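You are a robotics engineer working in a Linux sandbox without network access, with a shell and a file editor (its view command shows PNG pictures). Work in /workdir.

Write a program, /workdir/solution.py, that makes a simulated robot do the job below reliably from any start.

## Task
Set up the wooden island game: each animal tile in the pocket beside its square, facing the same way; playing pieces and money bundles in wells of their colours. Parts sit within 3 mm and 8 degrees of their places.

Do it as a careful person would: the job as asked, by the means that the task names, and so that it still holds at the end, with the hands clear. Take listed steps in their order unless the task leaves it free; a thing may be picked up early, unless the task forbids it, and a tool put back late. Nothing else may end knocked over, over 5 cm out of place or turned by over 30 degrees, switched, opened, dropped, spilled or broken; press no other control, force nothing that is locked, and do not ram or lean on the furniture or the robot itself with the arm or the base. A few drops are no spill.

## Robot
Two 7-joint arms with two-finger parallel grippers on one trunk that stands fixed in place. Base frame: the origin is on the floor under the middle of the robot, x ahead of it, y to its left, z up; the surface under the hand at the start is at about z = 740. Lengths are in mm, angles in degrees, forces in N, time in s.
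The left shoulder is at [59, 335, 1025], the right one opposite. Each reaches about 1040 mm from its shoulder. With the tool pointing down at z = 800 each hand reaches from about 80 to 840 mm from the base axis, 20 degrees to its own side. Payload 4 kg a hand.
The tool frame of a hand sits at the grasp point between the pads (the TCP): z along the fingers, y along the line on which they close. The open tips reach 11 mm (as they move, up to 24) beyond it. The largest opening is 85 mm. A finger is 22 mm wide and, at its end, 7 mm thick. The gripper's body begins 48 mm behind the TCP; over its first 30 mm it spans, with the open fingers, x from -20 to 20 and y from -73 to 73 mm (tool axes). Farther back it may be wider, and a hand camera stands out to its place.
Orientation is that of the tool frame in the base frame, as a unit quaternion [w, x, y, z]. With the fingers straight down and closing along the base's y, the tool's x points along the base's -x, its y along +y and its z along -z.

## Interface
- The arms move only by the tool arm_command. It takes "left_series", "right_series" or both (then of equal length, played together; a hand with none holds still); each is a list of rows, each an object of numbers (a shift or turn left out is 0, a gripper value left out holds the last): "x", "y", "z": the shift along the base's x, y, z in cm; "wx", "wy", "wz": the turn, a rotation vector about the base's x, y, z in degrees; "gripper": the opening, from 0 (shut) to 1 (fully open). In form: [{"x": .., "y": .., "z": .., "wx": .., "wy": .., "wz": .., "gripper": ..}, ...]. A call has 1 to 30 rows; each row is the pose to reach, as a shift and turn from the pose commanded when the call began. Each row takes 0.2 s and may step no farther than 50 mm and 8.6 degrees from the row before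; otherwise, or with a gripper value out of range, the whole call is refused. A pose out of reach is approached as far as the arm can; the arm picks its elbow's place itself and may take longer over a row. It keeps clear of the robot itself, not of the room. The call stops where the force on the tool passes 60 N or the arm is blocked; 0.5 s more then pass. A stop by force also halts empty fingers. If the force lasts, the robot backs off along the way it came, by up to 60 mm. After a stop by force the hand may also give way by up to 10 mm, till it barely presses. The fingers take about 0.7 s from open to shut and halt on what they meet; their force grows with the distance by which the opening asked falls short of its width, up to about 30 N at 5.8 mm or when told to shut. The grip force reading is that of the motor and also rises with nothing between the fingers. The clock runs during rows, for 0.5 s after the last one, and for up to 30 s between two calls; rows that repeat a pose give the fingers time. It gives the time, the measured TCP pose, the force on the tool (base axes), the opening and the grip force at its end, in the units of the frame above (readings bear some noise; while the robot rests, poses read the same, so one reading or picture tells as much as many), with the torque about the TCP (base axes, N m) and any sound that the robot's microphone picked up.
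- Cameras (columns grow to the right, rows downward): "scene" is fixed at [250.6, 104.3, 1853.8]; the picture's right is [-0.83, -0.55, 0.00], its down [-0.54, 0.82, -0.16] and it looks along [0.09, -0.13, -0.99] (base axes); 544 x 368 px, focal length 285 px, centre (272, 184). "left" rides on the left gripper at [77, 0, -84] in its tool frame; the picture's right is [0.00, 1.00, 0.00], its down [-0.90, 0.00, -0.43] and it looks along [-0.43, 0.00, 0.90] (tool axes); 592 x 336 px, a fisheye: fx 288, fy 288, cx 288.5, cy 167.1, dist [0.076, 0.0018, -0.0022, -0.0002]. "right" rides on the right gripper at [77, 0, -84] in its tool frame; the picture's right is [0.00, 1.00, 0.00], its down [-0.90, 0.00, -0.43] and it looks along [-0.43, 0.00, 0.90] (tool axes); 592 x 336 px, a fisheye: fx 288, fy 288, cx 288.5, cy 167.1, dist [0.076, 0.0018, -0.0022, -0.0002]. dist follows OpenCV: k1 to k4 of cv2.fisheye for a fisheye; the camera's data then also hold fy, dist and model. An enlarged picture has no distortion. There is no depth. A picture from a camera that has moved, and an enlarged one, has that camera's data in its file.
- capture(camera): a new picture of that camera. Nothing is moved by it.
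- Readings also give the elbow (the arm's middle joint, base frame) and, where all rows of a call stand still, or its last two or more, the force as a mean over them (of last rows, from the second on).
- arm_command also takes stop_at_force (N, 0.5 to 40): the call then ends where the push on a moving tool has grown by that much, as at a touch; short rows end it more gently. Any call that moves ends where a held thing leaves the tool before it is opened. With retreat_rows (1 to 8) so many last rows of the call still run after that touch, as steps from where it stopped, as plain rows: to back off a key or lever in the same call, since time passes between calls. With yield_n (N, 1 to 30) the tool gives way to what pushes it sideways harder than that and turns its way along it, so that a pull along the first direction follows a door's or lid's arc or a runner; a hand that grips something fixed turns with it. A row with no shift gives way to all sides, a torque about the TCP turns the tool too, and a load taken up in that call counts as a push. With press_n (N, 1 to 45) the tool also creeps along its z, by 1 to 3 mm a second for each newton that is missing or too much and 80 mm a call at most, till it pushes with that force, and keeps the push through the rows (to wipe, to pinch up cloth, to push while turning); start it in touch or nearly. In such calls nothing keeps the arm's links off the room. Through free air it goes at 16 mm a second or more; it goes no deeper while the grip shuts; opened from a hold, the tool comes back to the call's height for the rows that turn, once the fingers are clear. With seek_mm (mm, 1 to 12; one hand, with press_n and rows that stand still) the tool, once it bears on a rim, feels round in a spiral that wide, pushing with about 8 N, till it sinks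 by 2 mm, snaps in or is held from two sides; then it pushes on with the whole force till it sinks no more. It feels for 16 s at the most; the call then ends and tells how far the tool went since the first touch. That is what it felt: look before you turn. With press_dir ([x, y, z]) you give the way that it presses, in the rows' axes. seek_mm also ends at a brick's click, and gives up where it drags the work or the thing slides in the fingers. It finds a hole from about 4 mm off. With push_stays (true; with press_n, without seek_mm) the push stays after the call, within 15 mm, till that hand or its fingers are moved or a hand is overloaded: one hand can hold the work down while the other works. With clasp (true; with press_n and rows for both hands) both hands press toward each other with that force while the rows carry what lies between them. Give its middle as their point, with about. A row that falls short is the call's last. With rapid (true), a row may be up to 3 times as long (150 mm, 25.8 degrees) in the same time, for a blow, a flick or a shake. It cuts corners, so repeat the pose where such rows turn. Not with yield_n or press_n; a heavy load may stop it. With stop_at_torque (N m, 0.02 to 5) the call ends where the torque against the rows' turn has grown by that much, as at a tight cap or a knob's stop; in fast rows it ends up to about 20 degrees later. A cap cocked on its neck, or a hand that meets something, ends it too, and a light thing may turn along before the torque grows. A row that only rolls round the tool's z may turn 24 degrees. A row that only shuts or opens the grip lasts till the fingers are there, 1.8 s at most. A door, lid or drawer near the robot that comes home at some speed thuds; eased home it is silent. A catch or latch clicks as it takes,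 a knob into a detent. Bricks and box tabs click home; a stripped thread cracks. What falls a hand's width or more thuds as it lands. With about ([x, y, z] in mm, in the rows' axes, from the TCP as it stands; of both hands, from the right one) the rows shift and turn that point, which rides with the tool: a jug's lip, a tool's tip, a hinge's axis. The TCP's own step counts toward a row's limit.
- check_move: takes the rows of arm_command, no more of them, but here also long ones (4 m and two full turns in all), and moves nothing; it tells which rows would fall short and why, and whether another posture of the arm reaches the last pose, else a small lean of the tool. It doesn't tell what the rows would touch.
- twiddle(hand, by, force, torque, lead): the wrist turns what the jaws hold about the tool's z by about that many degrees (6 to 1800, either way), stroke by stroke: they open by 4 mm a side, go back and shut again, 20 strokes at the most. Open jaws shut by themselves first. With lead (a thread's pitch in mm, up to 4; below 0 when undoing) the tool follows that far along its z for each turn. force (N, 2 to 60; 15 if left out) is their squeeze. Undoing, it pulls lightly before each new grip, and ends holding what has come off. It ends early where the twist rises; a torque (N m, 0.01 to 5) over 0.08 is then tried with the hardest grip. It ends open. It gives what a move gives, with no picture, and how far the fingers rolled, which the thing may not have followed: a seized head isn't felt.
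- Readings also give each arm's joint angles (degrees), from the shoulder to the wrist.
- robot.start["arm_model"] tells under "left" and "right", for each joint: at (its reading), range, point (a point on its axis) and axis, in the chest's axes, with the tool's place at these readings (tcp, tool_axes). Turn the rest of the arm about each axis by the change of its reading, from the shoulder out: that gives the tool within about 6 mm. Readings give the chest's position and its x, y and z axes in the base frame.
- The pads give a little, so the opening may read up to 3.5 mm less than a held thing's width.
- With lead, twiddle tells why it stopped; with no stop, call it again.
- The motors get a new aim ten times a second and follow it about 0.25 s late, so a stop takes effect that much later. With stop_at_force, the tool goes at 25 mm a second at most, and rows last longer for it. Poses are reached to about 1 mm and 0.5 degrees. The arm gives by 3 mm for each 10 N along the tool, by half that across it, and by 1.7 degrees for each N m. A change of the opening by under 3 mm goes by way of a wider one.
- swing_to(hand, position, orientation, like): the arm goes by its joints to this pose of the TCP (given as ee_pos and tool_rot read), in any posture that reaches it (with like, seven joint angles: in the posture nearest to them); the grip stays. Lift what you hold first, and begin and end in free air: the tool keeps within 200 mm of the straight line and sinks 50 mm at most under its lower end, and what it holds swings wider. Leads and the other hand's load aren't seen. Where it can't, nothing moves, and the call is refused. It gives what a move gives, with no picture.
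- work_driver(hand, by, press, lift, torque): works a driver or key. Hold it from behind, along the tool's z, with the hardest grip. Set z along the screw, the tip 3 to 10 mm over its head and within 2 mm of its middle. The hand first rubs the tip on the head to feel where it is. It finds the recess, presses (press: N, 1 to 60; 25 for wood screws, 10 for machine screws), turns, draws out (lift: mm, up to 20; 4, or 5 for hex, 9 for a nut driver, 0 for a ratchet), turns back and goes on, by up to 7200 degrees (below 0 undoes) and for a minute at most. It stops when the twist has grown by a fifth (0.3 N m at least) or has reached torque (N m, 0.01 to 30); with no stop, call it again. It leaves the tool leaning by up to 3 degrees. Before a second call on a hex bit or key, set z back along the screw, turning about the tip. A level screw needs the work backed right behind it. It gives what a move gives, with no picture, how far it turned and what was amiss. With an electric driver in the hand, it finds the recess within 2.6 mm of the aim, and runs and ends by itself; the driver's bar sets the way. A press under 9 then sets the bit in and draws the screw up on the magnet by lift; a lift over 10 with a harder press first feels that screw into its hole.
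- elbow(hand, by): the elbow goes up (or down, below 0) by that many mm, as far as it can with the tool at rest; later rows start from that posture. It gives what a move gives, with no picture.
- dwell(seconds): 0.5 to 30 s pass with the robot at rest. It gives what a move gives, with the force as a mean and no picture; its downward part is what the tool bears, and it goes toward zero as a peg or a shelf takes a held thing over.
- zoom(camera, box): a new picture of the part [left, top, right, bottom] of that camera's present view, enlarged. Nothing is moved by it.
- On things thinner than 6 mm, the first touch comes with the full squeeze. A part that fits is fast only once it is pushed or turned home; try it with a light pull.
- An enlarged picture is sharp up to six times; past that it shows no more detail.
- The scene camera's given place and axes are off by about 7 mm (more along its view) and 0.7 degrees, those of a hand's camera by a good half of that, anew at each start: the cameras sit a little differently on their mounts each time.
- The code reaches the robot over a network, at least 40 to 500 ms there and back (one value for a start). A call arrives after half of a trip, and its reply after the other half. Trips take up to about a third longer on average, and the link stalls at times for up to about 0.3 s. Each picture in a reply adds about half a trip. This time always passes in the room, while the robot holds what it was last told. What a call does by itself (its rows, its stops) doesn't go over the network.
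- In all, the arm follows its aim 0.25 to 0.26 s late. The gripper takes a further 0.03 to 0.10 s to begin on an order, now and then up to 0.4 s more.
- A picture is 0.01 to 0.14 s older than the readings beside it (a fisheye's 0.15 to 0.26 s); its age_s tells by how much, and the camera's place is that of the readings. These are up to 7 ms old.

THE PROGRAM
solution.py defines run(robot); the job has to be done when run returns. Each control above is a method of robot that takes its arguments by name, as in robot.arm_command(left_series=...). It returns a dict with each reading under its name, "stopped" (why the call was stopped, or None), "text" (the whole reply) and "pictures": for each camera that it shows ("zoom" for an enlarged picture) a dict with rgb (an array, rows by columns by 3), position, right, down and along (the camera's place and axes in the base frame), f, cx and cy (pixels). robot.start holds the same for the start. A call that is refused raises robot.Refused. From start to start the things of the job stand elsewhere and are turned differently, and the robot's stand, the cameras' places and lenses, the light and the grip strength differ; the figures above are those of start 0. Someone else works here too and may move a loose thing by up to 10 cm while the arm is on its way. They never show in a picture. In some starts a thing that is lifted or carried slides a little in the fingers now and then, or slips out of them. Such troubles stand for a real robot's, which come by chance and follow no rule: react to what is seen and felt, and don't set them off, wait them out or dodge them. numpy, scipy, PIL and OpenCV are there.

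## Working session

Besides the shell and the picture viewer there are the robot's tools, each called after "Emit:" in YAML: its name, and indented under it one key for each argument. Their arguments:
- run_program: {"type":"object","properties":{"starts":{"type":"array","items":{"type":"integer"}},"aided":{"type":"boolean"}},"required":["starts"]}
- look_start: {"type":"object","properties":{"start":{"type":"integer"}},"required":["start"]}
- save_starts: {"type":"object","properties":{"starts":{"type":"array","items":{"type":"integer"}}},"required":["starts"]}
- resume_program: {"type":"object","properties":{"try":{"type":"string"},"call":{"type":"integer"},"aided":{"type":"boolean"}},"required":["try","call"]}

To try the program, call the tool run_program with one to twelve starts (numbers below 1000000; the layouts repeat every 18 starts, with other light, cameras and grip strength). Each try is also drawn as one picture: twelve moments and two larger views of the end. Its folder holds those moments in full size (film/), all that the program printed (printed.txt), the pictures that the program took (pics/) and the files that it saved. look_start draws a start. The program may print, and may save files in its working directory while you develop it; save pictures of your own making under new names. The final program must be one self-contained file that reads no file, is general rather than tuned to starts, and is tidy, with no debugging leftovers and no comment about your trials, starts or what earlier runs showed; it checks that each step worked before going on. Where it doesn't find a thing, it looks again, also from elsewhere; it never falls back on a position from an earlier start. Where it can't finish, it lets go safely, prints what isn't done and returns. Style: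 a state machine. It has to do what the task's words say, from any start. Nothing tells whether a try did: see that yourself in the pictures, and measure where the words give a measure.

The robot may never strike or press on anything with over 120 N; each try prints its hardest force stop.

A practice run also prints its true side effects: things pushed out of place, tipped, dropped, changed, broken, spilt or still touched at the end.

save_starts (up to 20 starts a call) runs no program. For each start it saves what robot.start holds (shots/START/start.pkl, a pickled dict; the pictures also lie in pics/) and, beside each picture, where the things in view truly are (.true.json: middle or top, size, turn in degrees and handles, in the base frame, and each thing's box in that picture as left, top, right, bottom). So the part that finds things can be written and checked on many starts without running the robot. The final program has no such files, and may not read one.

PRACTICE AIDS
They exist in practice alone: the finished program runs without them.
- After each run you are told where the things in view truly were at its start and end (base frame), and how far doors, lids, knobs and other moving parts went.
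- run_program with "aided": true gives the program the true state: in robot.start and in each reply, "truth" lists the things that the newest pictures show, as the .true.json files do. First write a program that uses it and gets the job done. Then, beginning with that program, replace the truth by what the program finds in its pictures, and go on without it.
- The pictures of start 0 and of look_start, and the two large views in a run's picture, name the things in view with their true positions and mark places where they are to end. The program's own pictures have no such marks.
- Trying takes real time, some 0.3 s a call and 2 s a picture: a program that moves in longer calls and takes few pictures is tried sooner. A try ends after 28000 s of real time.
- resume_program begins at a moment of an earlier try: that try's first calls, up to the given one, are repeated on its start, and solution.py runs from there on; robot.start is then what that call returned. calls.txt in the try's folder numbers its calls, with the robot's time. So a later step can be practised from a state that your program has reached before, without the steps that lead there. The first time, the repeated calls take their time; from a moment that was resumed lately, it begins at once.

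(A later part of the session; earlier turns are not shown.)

View /workdir/pics/s1.png

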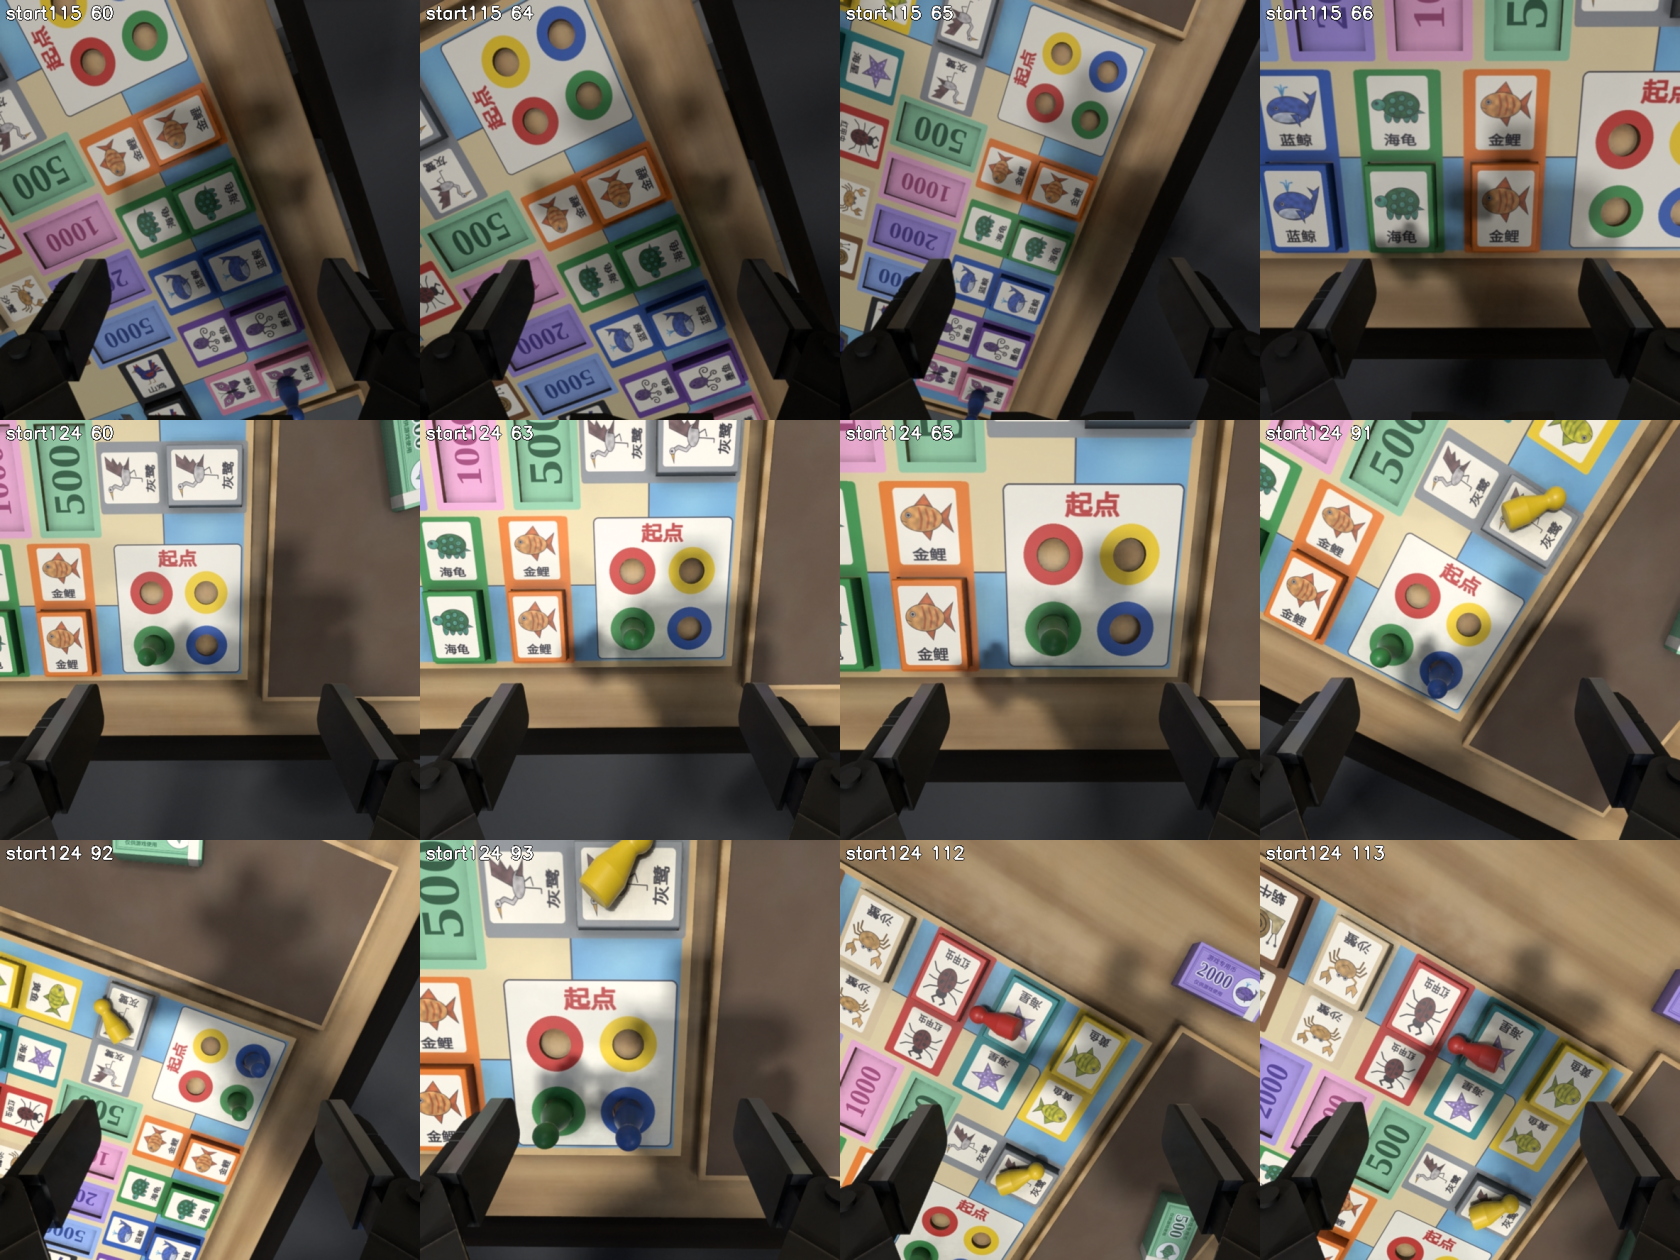

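```bash
cd /workdir && wc -l src/* && cat mk.sh && cat src/a_model.py | cut -c1-220
```

```text
  227 src/a_model.py
  436 src/b_vision.py
  266 src/c_find.py
  187 src/d_arm.py
  388 src/e_plan.py
  417 src/f_job.py
 1921 total
#!/bin/sh
# usage: mk.sh [extra dev files]
cd /workdir; cat src/a_model.py src/b_vision.py src/c_find.py src/d_arm.py src/e_plan.py src/f_job.py "$@" > solution.py; python3 -c "import solution"; rm -rf __pycache__
"""Set up the wooden island game.

The hand cameras are calibrated on the board's print. Then every tile, playing piece and money
bundle is looked at, gripped, measured in the fingers, set into its place and looked at again.
The job runs as a state machine (class Job). Lengths are in mm and angles in degrees; a pose
is a 4 x 4 matrix in the base frame.
"""
import copy
import functools
import itertools
from dataclasses import dataclass, replace

import cv2
import numpy as np
from scipy import fft
from scipy.optimize import least_squares
from scipy.spatial.transform import Rotation

# ---------------------------------------------------------------------------------- geometry

UP = np.array([0.0, 0.0, 1.0])


def shift(x=0.0, y=0.0, z=0.0):
    pose = np.eye(4)
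    pose[:3, 3] = x, y, z
    return pose


def turn(x=0.0, y=0.0, z=0.0):
    """The turn by a rotation vector in degrees."""
    pose = np.eye(4)
    pose[:3, :3] = cv2.Rodrigues(np.radians([float(x), float(y), float(z)]))[0]
    return pose


def twist(six):
    return shift(*six[:3]) @ turn(*six[3:])


def untwist(pose):
    return np.r_[pose[:3, 3], Rotation.from_matrix(pose[:3, :3]).as_rotvec(degrees=True)]


def inverse(pose):
    result = np.eye(4)
    result[:3, :3] = pose[:3, :3].T
    result[:3, 3] = -pose[:3, :3].T @ pose[:3, 3]
    return result


def apply(pose, points):
    return np.asarray(points, float) @ pose[:3, :3].T + pose[:3, 3]


def unit(vectors):
    return vectors / (np.linalg.norm(vectors, axis=-1, keepdims=True) + 1e-12)


def wrap(angle):
    return (angle + 180.0) % 360.0 - 180.0


def bearing(vector):
    return float(np.degrees(np.arctan2(vector[1], vector[0])))


def angle_between(a, b):
    return float(np.degrees(np.arccos(np.clip(unit(a) @ unit(b), -1.0, 1.0))))


def flat_distance(a, b):
    return float(np.hypot(a[0] - b[0], a[1] - b[1]))


def level_pose(x, y, z, yaw=0.0):
    return shift(x, y, z) @ turn(z=yaw)


def raised(pose, by):
    return shift(z=by) @ pose


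def box_corners(low, high):
    return np.array(list(itertools.product(*zip(low, high))), float)


def ring(count):
    angles = (np.arange(count) + 0.5) * 2 * np.pi / count
    return np.c_[np.cos(angles), np.sin(angles)]


# ---------------------------------------------------------------------------------- the game
# The board's frame lies in the middle of its top face, x across it and y along it. A part's frame
# lies in its middle; z points out of its printed face (or to a piece's head), and x to the top of
# a tile's picture or to a bundle's band.

TABLE_GUESS = 740.0
BOARD = (320.0, 440.0, 16.0)
TRAY = (364.0, 150.0, 9.0)
BIN = (302.0, 226.0, 48.0)
HEAP = 40.0  # how far what is in a bin may stand over its rim
RECESS = 4.0
SIZE = {"tile": (54.0, 40.0, 13.0), "piece": (18.0, 18.0, 41.0), "bundle": (72.0, 36.0, 16.0)}
TILE_LABEL, SQUARE_LABEL, POCKET_TO_SQUARE = (46.7, 33.0), (41.3, 34.8), 54.7
FRAME, POCKET_TO_FRAME, MONEY_FRAME, RING = (110.0, 49.3), 24.0, (83.0, 47.3), 17.1
PANEL, PANEL_AT = (104.6, 98.4), (-100.0, -163.1)  # the white field around the pieces' wells
BAND, MEDALLION = (24.7, 33.3), (16.9, 11.3)
FACE = {"tile": (44, 31), "bundle": (68, 33)}  # the part of a printed face that is compared
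FOOT, NECK, HEAD = (9.0, -9.2), (4.3, 6.5), (7.1, 13.3)  # a piece's radii, with their heights
WOOD, SEA, SAND, WHITE = (200, 160, 110), (130, 170, 195), (225, 200, 155), (250, 240, 220)

# name: place on the board (x, y, facing) and the colour that is printed around it
PLACES = {
    "orange carp tile": (-125, -70, 0, (237, 131, 72)),
    "green turtle tile": (-125, -8, 0, (95, 158, 96)),
    "blue whale tile": (-125, 54, 0, (90, 115, 182)),
    "purple squid tile": (-125, 116, 0, (134, 98, 162)),
    "pink moth tile": (-125, 178, 0, (232, 150, 165)),
    "grey heron tile": (0, -185, 90, (150, 145, 142)),
    "black hen tile": (0, 185, -90, (75, 72, 72)),
    "yellow fish tile": (125, -178, 180, (231, 189, 59)),
    "teal starfish tile": (125, -116, 180, (76, 140, 138)),
    "red beetle tile": (125, -54, 180, (205, 83, 78)),
    "beige crab tile": (125, 8, 180, (208, 180, 144)),
    "brown snail tile": (125, 70, 180, (133, 96, 75)),
    "blue playing piece": (-129, -185, 0, (80, 110, 190)),
    "green playing piece": (-129, -141, 0, (100, 164, 101)),
    "yellow playing piece": (-85, -185, 0, (250, 212, 77)),
    "red playing piece": (-85, -141, 0, (208, 91, 84)),
    "green money bundle": (0, -81, 0, (152, 193, 154)),
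    "pink money bundle": (0, -27, 0, (234, 167, 191)),
    "purple money bundle": (0, 27, 0, (173, 147, 205)),
    "blue money bundle": (0, 81, 0, (160, 176, 220)),
}

# name: hue and its tolerance, least and greatest saturation (under white light)
PAINT = {
    "blue playing piece": (222, 20, 0.38, 1.0),
    "green playing piece": (112, 50, 0.33, 1.0),
    "yellow playing piece": (49, 11, 0.64, 1.0),
    "red playing piece": (1, 15, 0.56, 1.0),
    "green money bundle": (145, 36, 0.12, 0.6),
    "pink money bundle": (312, 36, 0.13, 0.7),
    "purple money bundle": (257, 17, 0.16, 0.7),
    "blue money bundle": (222, 14, 0.18, 0.7),
}


def kind_of(name):
    return name.split()[-1]


def names_of(kind):
    return [name for name in PLACES if kind_of(name) == kind]


def size_of(name):
    return np.array(SIZE[kind_of(name)])


def corners_of(name, margin=0.0):
    half = size_of(name) / 2 + margin
    return box_corners(-half, half)


def solids_of(name, pose, margin=0.0):
    """Sets of points whose hulls together hold a part."""
    if kind_of(name) != "piece":
        return [apply(pose, corners_of(name, margin))]
    disc = lambda radius, z: np.c_[(radius + margin) * ring(16), np.full(16, z)]
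    head = [disc(HEAD[0] * np.cos(angle), HEAD[1] + (HEAD[0] + margin) * np.sin(angle))
            for angle in np.radians([-60, -30, 0, 30, 60, 90])]
    body = [disc(FOOT[0], -SIZE["piece"][2] / 2), disc(*FOOT), disc(*NECK)]
    return [apply(pose, np.vstack(body)), apply(pose, np.vstack(head))]


def place_on_board(name):
    """The middle of a part's recess, level with the board's top."""
    x, y, facing, _ = PLACES[name]
    return level_pose(x, y, 0.0, facing)


def seat_on_board(name):
    """The pose of a part that sits in its recess."""
    return place_on_board(name) @ shift(z=size_of(name)[2] / 2 - RECESS)


def square_on_board(name):
    return place_on_board(name) @ shift(x=POCKET_TO_SQUARE)


# The gripper, in the tool frame: its fingertips' reach and the boxes that hold it.

def tip_reach(gap):
    return float(np.interp(gap, [0, 18, 30, 40, 50, 60, 72, 85],
                           [24.0, 24.1, 23.5, 22.6, 21.0, 18.8, 15.4, 10.8]))


def finger_boxes(gap):
    tip, inner = tip_reach(gap), gap / 2
    finger = [((-11, inner, tip - 38), (11, inner + 7.5, tip)),
              ((-8, inner, tip - 38), (8, inner + 10, tip - 4)),
              ((-9, inner, tip - 38), (9, inner + 13, tip - 11)),
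              ((-14, inner, tip - 50), (14, inner + 22, tip - 34)),
              ((-20, inner - 3, -70), (20, inner + 32, tip - 42)),
              ((-14, 0, -92), (14, min(75, inner + 43), tip - 62))]
    other = [((low[0], -high[1], low[2]), (high[0], -low[1], high[2])) for low, high in finger]
    return finger + other + [((-20, -30, -80), (20, 30, -48))]


WRIST_BOXES = [((-39, -43, -145), (39, 43, -78)), ((-48, -50, -360), (70, 50, -143)),
               ((62, -17, -118), (102, 17, -76))]


def box_surface(low, high, step):
    axes = [np.linspace(a, b, int((b - a) / step) + 2) for a, b in zip(low, high)]
    points = np.array(list(itertools.product(*axes)))
    return points[(np.isclose(points, low) | np.isclose(points, high)).any(1)]


@functools.lru_cache(maxsize=None)
def hand_points(gap):
    return np.vstack([box_surface(*box, 8.0) for box in finger_boxes(gap)]
                     + [box_surface(*box, 22.0) for box in WRIST_BOXES])
```

```bash
cd /workdir && cat src/b_vision.py
```

```text
# ---------------------------------------------------------------------------------- pictures

@dataclass
class Errors:
    """How an arm is off in the base frame, how its camera is off on its mount, and the colour cast."""
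    base: np.ndarray
    mount: np.ndarray
    white: np.ndarray


class View:
    """An undistorted picture of a hand's camera, with the poses of the camera and the tool."""

    def __init__(self, picture, given_tool, gap, errors):
        axes = np.column_stack([picture["right"], picture["down"], picture["along"]])
        self.given = shift(*picture["position"])
        self.given[:3, :3] = Rotation.from_matrix(axes).as_matrix()
        self.raw, self.given_tool, self.gap = picture["rgb"], given_tool, gap
        self.f = float(picture["f"])
        self.centre = np.array([picture["cx"], picture["cy"]], float) - 0.5
        self.correct(errors)

    def correct(self, errors):
        """Allow for the errors of the arm and its camera, and mask the fingers."""
        self.pose, self.tool = errors.base @ self.given @ errors.mount, errors.base @ self.given_tool
        self.rgb = cv2.GaussianBlur(np.float32(self.raw / errors.white), (0, 0), 0.6)
        self.log = np.log(self.rgb + 6.0)
        self.clear = np.zeros(self.rgb.shape[:2], np.float32)
        self.clear[2:-2, 2:-2] = 1.0
        for low, high in finger_boxes(self.gap):
            self.paint(self.clear, apply(self.tool, box_corners(np.subtract(low, 0.7), np.add(high, 0.7))), 0)

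    @property
    def eye(self):
        return self.pose[:3, 3]

    def project(self, points):
        local = (np.asarray(points, float) - self.eye) @ self.pose[:3, :3]
        return self.centre + self.f * local[..., :2] / np.maximum(local[..., 2:], 5.0)

    def on_plane(self, pixels, z):
        """Where the rays through these pixels meet the level z."""
        flat = (np.asarray(pixels, float) - self.centre) / self.f
        rays = flat @ self.pose[:3, :2].T + self.pose[:3, 2]
        return self.eye + rays * (z - self.eye[2]) / np.minimum(rays[..., 2:], -1e-3)

    def aim_on(self, z):
        """The point of the level z that lies in the middle of the picture."""
        return self.on_plane(np.array(self.clear.shape[::-1]) / 2, z)

    def scale_at(self, point):
        """Pixels per mm."""
        return self.f / max(float((point - self.eye) @ self.pose[:3, 2]), 5.0)

    def sample(self, image, pixels):
        grid = np.float32(pixels).reshape(len(pixels), -1, 2)
        values = cv2.remap(image, grid, None, cv2.INTER_LINEAR)
        return values.reshape(pixels.shape[:-1] + image.shape[2:])

    def paint(self, image, points, value):
        """Fill the outline of these points in space."""
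        hull = cv2.convexHull(np.int32(np.round(self.project(points).clip(-4e3, 4e3) * 16)))
        cv2.fillConvexPoly(image, hull, value, shift=4)

    def without(self, solids):
        """This view with the outlines of some solids masked."""
        rest = copy.copy(self)
        rest.clear = self.clear.copy()
        for points in solids:
            self.paint(rest.clear, points, 0)
        return rest

    def shows(self, points):
        """The share of these points that is in plain sight."""
        return float(self.sample(self.clear, self.project(points)).mean())

    def patch(self, pose, size, shape, image=None):
        """The rectangle of this size about the pose, seen square on; rows run along its x."""
        x, y = np.meshgrid(*[((np.arange(n) + 0.5) / n - 0.5) * side for n, side in zip(shape, size)],
                           indexing="ij")
        pixels = self.project(apply(pose, np.stack([x, y, 0 * x], -1)))
        image = self.log if image is None else image
        shrink = self.scale_at(pose[:3, 3]) * size[0] / shape[0]
        if shrink > 1.3:
            image = cv2.GaussianBlur(image, (0, 0), 0.4 * shrink)
        return self.sample(image, pixels)

    def around(self, pose, radius):
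        """The picture's part around a pose, shrunk to about a pixel a mm, for fast patches."""
        zoom = min(1.0, 1.0 / self.scale_at(pose[:3, 3]))
        side = int(2 * radius * self.scale_at(pose[:3, 3]) * zoom) + 2
        part = copy.copy(self)
        part.f, part.centre = self.f * zoom, (self.centre - self.project(pose[:3, 3])) * zoom + side / 2
        warp = np.c_[np.eye(2) * zoom, part.centre - self.centre * zoom]
        part.log = cv2.warpAffine(cv2.GaussianBlur(self.log, (0, 0), 0.4 / zoom), warp, (side, side),
                                  borderMode=cv2.BORDER_REPLICATE)
        return part

    def painted(self, name):
        """The mask of the pixels that have this part's colour."""
        return has_paint(self.rgb, name) & (self.clear > 0)


def has_paint(rgb, name, slack=0.0):
    hue, tolerance, least, most = PAINT[name]
    hsv = cv2.cvtColor(np.float32(rgb), cv2.COLOR_RGB2HSV)
    return ((np.abs(wrap(hsv[..., 0] - hue)) < tolerance * (1 + slack)) & (hsv[..., 2] > 14)
            & (hsv[..., 1] > least * (1 - slack)) & (hsv[..., 1] <= most * (1 + slack)))


# ---------------------------------------------------------------------------------- edge models

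@dataclass
class Edges:
    """Points on edges, with the way along them and out of them; sign 1 is lighter inside."""
    points: np.ndarray
    along: np.ndarray
    out: np.ndarray
    sign: np.ndarray

    def __add__(self, other):
        return Edges(*[np.concatenate(pair) for pair in zip(vars(self).values(), vars(other).values())])

    def __getitem__(self, keep):
        return Edges(*[values[keep] for values in vars(self).values()])

    def moved(self, pose):
        rotation = pose[:3, :3].T
        return Edges(apply(pose, self.points), self.along @ rotation, self.out @ rotation, self.sign)


def flat_edges(points, out, sign):
    lift = lambda flat: np.c_[flat, np.zeros(len(flat))]
    return Edges(lift(points), np.cross(UP, lift(out)), lift(out), np.full(len(points), sign))


def rectangle(size, sign=0, step=2.0, corner=2.5):
    points, out = [], []
    for axis, side in itertools.product((0, 1), (-1, 1)):
        half = size[1 - axis] / 2 - corner
        for position in np.linspace(-half, half, int(2 * half / step) + 2):
            points.append(np.roll([side * size[axis] / 2, position], axis))
            out.append(np.roll([side, 0.0], axis))
    return flat_edges(np.array(points), np.array(out), sign)


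def circle(radius, sign=0, count=32):
    return flat_edges(radius * ring(count), ring(count), sign)


def board_edges():
    parts = [rectangle(PANEL, 1, 4.0, 5.0).moved(shift(*PANEL_AT))]
    for name in PLACES:
        place = place_on_board(name)
        if kind_of(name) == "tile":
            parts.append(rectangle(SQUARE_LABEL, 1, 3.0).moved(square_on_board(name)))
            parts.append(rectangle(FRAME, 0, 4.0).moved(place @ shift(x=POCKET_TO_FRAME)))
        elif kind_of(name) == "piece":
            parts.append(circle(RING, -1, 48).moved(place))
        else:
            parts.append(rectangle(MONEY_FRAME, 0, 4.0).moved(place))
    return sum(parts[1:], parts[0])


def bundle_edges():
    length, width, height = SIZE["bundle"]
    band = rectangle((BAND[1] - BAND[0], width), 1, 1.5, 1.5).moved(shift(x=np.mean(BAND)))
    band = band[(band.out[:, 0] > 0.5) | ((band.out[:, 0] < -0.5) & (np.abs(band.points[:, 1]) > 9.5))]
    medallion = circle(MEDALLION[1], 1, 48).moved(shift(x=MEDALLION[0]))
    medallion = medallion[medallion.points[:, 0] < BAND[0] - 1.5]
    return (rectangle((length, width), 0, 2.5, 1.5) + band + medallion).moved(shift(z=height / 2))


BOARD_EDGES = board_edges()
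FACE_EDGES = {"tile": rectangle(TILE_LABEL, 1, 1.5).moved(shift(z=SIZE["tile"][2] / 2)),
              "bundle": bundle_edges()}


def piece_solids(pose, eye):
    """Points whose two outlines are those of a piece's body and of its head."""
    disc = lambda radius, z: np.c_[radius * ring(24), np.full(24, z)]
    body = np.vstack([disc(FOOT[0], -SIZE["piece"][2] / 2), disc(*FOOT), disc(*NECK)])
    middle = apply(pose, [0, 0, HEAD[1]])
    sight = unit(eye - middle)
    side = unit(np.cross(sight, [0.6, 0.8, 0.0]))
    return apply(pose, body), middle + HEAD[0] * ring(24) @ np.array([side, np.cross(sight, side)])


def piece_edges(view, pose, floor=0.0):
    """A piece's outline above the floor as this view sees it, in the piece's frame."""
    eye = apply(inverse(pose), view.eye)
    sight = unit(eye - [0, 0, HEAD[1]])
    side = unit(np.cross(sight, [0.6, 0.8, 0.0]))
    out = ring(48) @ np.array([side, np.cross(sight, side)])
    lean = HEAD[0] / np.linalg.norm(eye - [0, 0, HEAD[1]])
    points = [0, 0, HEAD[1]] + HEAD[0] * (out * np.sqrt(1 - lean ** 2) + sight * lean)
    edges = Edges(points, np.cross(sight, out), out, np.zeros(48))
    bottom = (FOOT[0], -SIZE["piece"][2] / 2)
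    for radius, z in (bottom, FOOT):
        edges = edges + circle(radius, 0, 60).moved(shift(z=z))
    for (r0, z0), (r1, z1) in ((bottom, FOOT), (FOOT, NECK)):
        slope = (r0 - r1) / (z1 - z0)
        cosine = (r0 - slope * (eye[2] - z0)) / np.hypot(eye[0], eye[1])
        for way in (-1, 1) if abs(cosine) < 1 else ():
            angle = np.arctan2(eye[1], eye[0]) + way * np.arccos(cosine)
            radial = np.array([np.cos(angle), np.sin(angle), 0.0])
            start, end = r0 * radial + z0 * UP, r1 * radial + z1 * UP
            points = np.linspace(start, end, 14)[1:-1]
            edges = edges + Edges(points, np.tile(unit(end - start), (12, 1)),
                                  np.tile(radial, (12, 1)), np.zeros(12))
    pixels = view.project(apply(pose, edges.points))
    keep = apply(pose, edges.points)[:, 2] > floor
    for solid in piece_solids(pose, view.eye):
        hull = cv2.convexHull(np.float32(view.project(solid)))
        keep &= [cv2.pointPolygonTest(hull, pixel.tolist(), True) < 0.08 * view.scale_at(pose[:3, 3])
                 for pixel in pixels]
    return edges[keep]


@dataclass
class Fit:
    """A fitted pose. Support is the share of the model's visible edges that the picture bears out,
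    and firmness is that share in the direction where it is least."""
    pose: np.ndarray
    support: float = 0.0
    seen: float = 0.0
    firmness: float = 0.0
    matches: tuple = ()


def find_edges(view, pose, edges, reach):
    """For each model point, the strongest edge within reach (pixels) across it."""
    edges = edges.moved(pose)
    pixels = view.project(edges.points)
    along = unit(view.project(edges.points + 0.1 * edges.along) - pixels)
    across = along[:, ::-1] * [1, -1]
    across *= np.sign(np.sum(across * (view.project(edges.points + 0.1 * edges.out) - pixels), 1))[:, None]
    steps = np.arange(-np.ceil(reach) - 1, np.ceil(reach) + 1.1, 0.5)
    line = pixels[:, None] + steps[:, None] * across[:, None]
    colours = sum(view.sample(view.rgb, line + k * along[:, None]) for k in (-1, 0, 1)) / 3
    change = (colours[:, :-2] - colours[:, 2:]) / (colours.mean(1, keepdims=True) + 12.0)
    signed = change * edges.sign[:, None, None]
    strength = np.where(edges.sign[:, None] == 0, np.linalg.norm(change, axis=2),
                        signed.max(2) + signed.mean(2))
    steps = steps[1:-1]
    inner = strength[:, 1:-1]
    peaks = np.where((inner >= strength[:, :-2]) & (inner > strength[:, 2:]), inner, 0.0)
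    best = np.argmax(np.minimum(peaks, 0.2 + 0.3 * peaks) * np.exp(-0.7 * (steps[1:-1] / reach) ** 2), 1) + 1
    rows = np.arange(len(best))
    before, peak, after = (strength[rows, best + k] for k in (-1, 0, 1))
    offset = steps[best] + 0.25 * (before - after) / np.minimum(before - 2 * peak + after, -1e-6)
    visible = view.sample(view.clear, line).min(1) > 0.99
    found = visible & (peaks[rows, best - 1] > 0.035)
    return np.sum(across * pixels, 1) + np.where(found, offset, 0.0), across, found, visible


def fit_edges(view, pose, model, leeway, reaches, tolerance=0.25):
    """Refine a pose on the picture's edges. Leeway: how far it may go along and about its axes."""
    stiffness = 1.0 / np.maximum(np.array(leeway, float), 1e-3) ** 2
    gone = np.zeros(6)
    for reach_mm in reaches:
        edges = model(view, pose) if callable(model) else model
        reach = max(1.5, reach_mm * view.scale_at(pose[:3, 3]))
        if len(edges.points) < 12:
            return Fit(pose)
        target, across, found, visible = find_edges(view, pose, edges, reach)
        if found.sum() < 12:
            return Fit(pose)
        measure = lambda at: np.sum(across * view.project(apply(at, edges.points)), 1)
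        for width in (reach, 0.5 * reach, 0.3 * reach, 0.2 * reach):
            now = measure(pose)
            slopes = np.column_stack([(measure(pose @ twist(step)) - now) / 0.01 for step in 0.01 * np.eye(6)])
            weight = found / (1 + ((target - now) / max(width, 0.4)) ** 2) ** 2
            step = np.linalg.solve(slopes.T * weight @ slopes + np.diag(stiffness),
                                   slopes.T * weight @ (target - now) - stiffness * gone)
            pose, gone = pose @ twist(step), gone + step
    good = found & (np.abs(target - measure(pose)) < max(0.6, tolerance * view.scale_at(pose[:3, 3])))
    shares = np.linalg.solve(across[visible].T @ across[visible] + np.eye(2), across[good].T @ across[good])
    return Fit(pose, good.sum() / visible.sum(), visible.mean(), np.linalg.eigvals(shares).real.min(),
               (edges.points[good], across[good], target[good]))


def search_pose(view, guesses, edges, spread, colour=None, count=3000):
    """Try random poses about the guesses, in narrowing rounds; gives the one that fits best."""
    random = np.random.default_rng(0)
    edges = edges[::max(1, len(edges.points) // 70)]
    poses, spread = np.array(guesses), np.array(spread, float)
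    for gap in (2.6, 2.0, 1.4, 0.9, 0.6):
        twists = random.normal(size=(count, 6)) * spread
        twists[:len(poses)] = 0.0
        steps = np.tile(np.eye(4), (count, 1, 1))
        steps[:, :3, :3] = Rotation.from_rotvec(twists[:, 3:], degrees=True).as_matrix()
        steps[:, :3, 3] = twists[:, :3]
        poses = poses[np.arange(count) % len(poses)] @ steps
        gap = max(gap, 1.0 / view.scale_at(poses[0, :3, 3]))
        inner, outer = (view.project((edges.points + way * gap * edges.out) @ poses[:, :3, :3].transpose(0, 2, 1)
                                     + poses[:, None, :3, 3]) for way in (-1, 1))
        change = view.sample(view.log, inner) - view.sample(view.log, outer)
        plain = np.minimum(np.linalg.norm(change, axis=2) / 0.3, 1.0)
        if colour is not None:
            plain *= view.sample(colour, inner)
        signed = change * edges.sign[:, None]
        score = np.where(edges.sign == 0, plain, np.clip((signed.max(2) + signed.mean(2)) / 0.4, -0.5, 1.0))
        clear = view.sample(view.clear, inner) * view.sample(view.clear, outer)
        poses = poses[np.argsort(-np.mean(score * clear + 0.3 * (1 - clear), 1))[:count // 100]]
        spread *= 0.55
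    return poses[0]


# ---------------------------------------------------------------------------------- the board

def draw_board(scale):
    """The board's print, roughly; rows run along its x."""
    image = np.full((int(BOARD[0] * scale), int(BOARD[1] * scale), 3), WOOD, np.uint8)

    def fill(pose, outline, colour):
        points = apply(pose, np.c_[outline, np.zeros(len(outline))])[:, :2] + np.array(BOARD[:2]) / 2
        cv2.fillConvexPoly(image, np.int32((points[:, ::-1] * scale - 0.5) * 16), colour, cv2.LINE_AA, 4)

    oblong = lambda size: np.array([[1, 1], [1, -1], [-1, -1], [-1, 1]]) * size[:2] / 2
    fill(shift(), oblong((310, 430)), SEA)
    fill(shift(), oblong((190, 306)), SAND)
    fill(shift(*PANEL_AT), oblong(PANEL), WHITE)
    for name, (*_, colour) in PLACES.items():
        place = place_on_board(name)
        if kind_of(name) == "tile":
            fill(place @ shift(x=POCKET_TO_FRAME), oblong(FRAME), colour)
            fill(place, oblong(SIZE["tile"]), WOOD)
            fill(square_on_board(name), oblong(SQUARE_LABEL), WHITE)
            fill(square_on_board(name), 11 * ring(12), colour)
        elif kind_of(name) == "piece":
            fill(place, RING * ring(24), colour)
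            fill(place, FOOT[0] * ring(24), WOOD)
        else:
            fill(place, oblong(MONEY_FRAME), colour)
    return image


def detail(log, sigma):
    """A picture without its shading."""
    return log - cv2.GaussianBlur(log, (0, 0), sigma)


def mosaic(views, middle, size, scale):
    """The views blended on the level of this pose, and the mask of what they cover."""
    shape = np.int32(np.array(size) * scale)
    total, weights = 0.0, 1e-6
    for view in views:
        weight = view.patch(middle, size, shape, cv2.distanceTransform(np.uint8(view.clear), cv2.DIST_L2, 3))
        total = total + view.patch(middle, size, shape) * weight[..., None] ** 2
        weights = weights + weight[..., None] ** 2
    return np.float32(total / weights), weights[..., 0] > 9


def spot_board(views, middle, size, yaws):
    """The best match of the board's print within an area, and how good it is."""
    scale = 0.25
    log, seen = mosaic(views, middle, size, scale)
    shape = np.array(seen.shape)
    area = detail(log, 4) * cv2.erode(np.uint8(seen), np.ones((9, 9)))[..., None]
    drawing = detail(np.log(cv2.resize(draw_board(1.0), None, fx=scale, fy=scale,
                                       interpolation=cv2.INTER_AREA) + np.float32(6)), 4)
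    side = int(np.hypot(*drawing.shape[:2]))
    best = (0.0, middle)
    for yaw in yaws:
        warp = cv2.getRotationMatrix2D((np.array(drawing.shape[1::-1]) - 1) / 2, yaw, 1)
        warp[:, 2] += (side - np.array(drawing.shape[1::-1])) / 2
        scores = cv2.matchTemplate(area, cv2.warpAffine(drawing, warp, (side, side)), cv2.TM_CCORR_NORMED)
        _, score, _, (column, row) = cv2.minMaxLoc(scores)
        if score > best[0]:
            x, y = (np.array([row, column]) + (side - shape) / 2) / scale
            best = (score, middle @ level_pose(x, y, 0.0, yaw))
    return best


def fit_board(view, guess, loose=False):
    """The board's pose near a guess, or None. A loose fit also finds its height and tilt."""
    edges = BOARD_EDGES[view.sample(view.clear, view.project(apply(guess, BOARD_EDGES.points))) > 0.99]
    if len(edges.points) < 40:
        return None
    pivot = shift(*edges.points.mean(0))
    edges, pose = edges.moved(inverse(pivot)), guess @ pivot
    leeway = (9, 9, 9, 2, 2, 3) if loose else (5, 5, 0.3, 0.03, 0.03, 2)
    best = Fit(pose)
    for spread in [(3, 3, 3, 0.5, 0.5, 1.2)] if loose else [None, (2, 2, 0, 0, 0, 0.5), (5, 5, 0, 0, 0, 1.5)]:
        if best.firmness < 0.88:
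            start = search_pose(view, [pose], edges, spread) if spread else pose
            best = max(best, fit_edges(view, start, edges, leeway, (2.2, 1.2, 0.9), 0.6), key=lambda fit: fit.firmness)
    if best.firmness < 0.66:
        return None
    frames = fit_edges(view, best.pose, edges[edges.sign <= 0], np.minimum(leeway, 0.3), (0.8,), 0.6)
    final = frames if frames.support > 0.6 else best
    points, across, target = final.matches
    return replace(best, pose=final.pose @ inverse(pivot), matches=(apply(pivot, points), across, target))


def calibrate(sightings):
    """A camera's true place on its mount, the board's pose and the error in pixels, from views with fits."""
    def errors(values):
        board, parts = level_pose(*values[:4]), [values[4:] / [5, 5, 5, 0.5, 0.5, 0.5]]
        for view, fit in sightings:
            points, across, target = fit.matches
            view.pose = view.given @ twist(values[4:])
            parts.append(np.sum(across * view.project(apply(board, points)), 1) - target)
        return np.concatenate(parts)

    first = sightings[0][1].pose
    values = least_squares(errors, np.r_[first[:3, 3], bearing(first[:3, 0]), np.zeros(6)], loss="soft_l1").x
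    return twist(values[4:]), level_pose(*values[:4]), np.std(errors(values))


def white_of(sightings, board):
    """The camera's colour cast, from the white corners of the board's squares."""
    corners = np.array([[x, y, 0.0] for x in (-18.0, 18.0) for y in (-14.5, 14.5)])
    points = np.vstack([apply(board @ square_on_board(name), corners) for name in names_of("tile")])
    colours = np.vstack([view.sample(view.rgb, view.project(points))[view.sample(view.clear, view.project(points)) > 0.99]
                         for view, _ in sightings])
    colours = colours[np.argsort(colours.max(1))[:max(8, np.sum(colours.max(1) < 250))]]
    return np.median(colours / colours.mean(1, keepdims=True), 0) / [1.03, 1.01, 0.96]


def read_squares(views, board):
    """Each animal's picture, as the board's squares show it."""
    faces = {}
    label, outline = rectangle(SQUARE_LABEL, 1, 1.5), rectangle(np.add(SQUARE_LABEL, 4), step=6).points
    size = np.multiply(FACE["tile"], SQUARE_LABEL) / TILE_LABEL
    for name in names_of("tile"):
        square = board @ square_on_board(name)
        fits = [(view, fit_edges(view, square, label, (4, 4, 0.05, 0.05, 0.05, 1), (3.0, 1.8, 1.0)))
                for view in views if view.shows(apply(square, outline)) > 0.999]
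        seen = [view.patch(fit.pose, size, FACE["tile"]) for view, fit in fits if fit.firmness > 0.7]
        if seen:
            faces[name] = np.median([face - face.mean((0, 1)) for face in seen], 0)
    return faces
```

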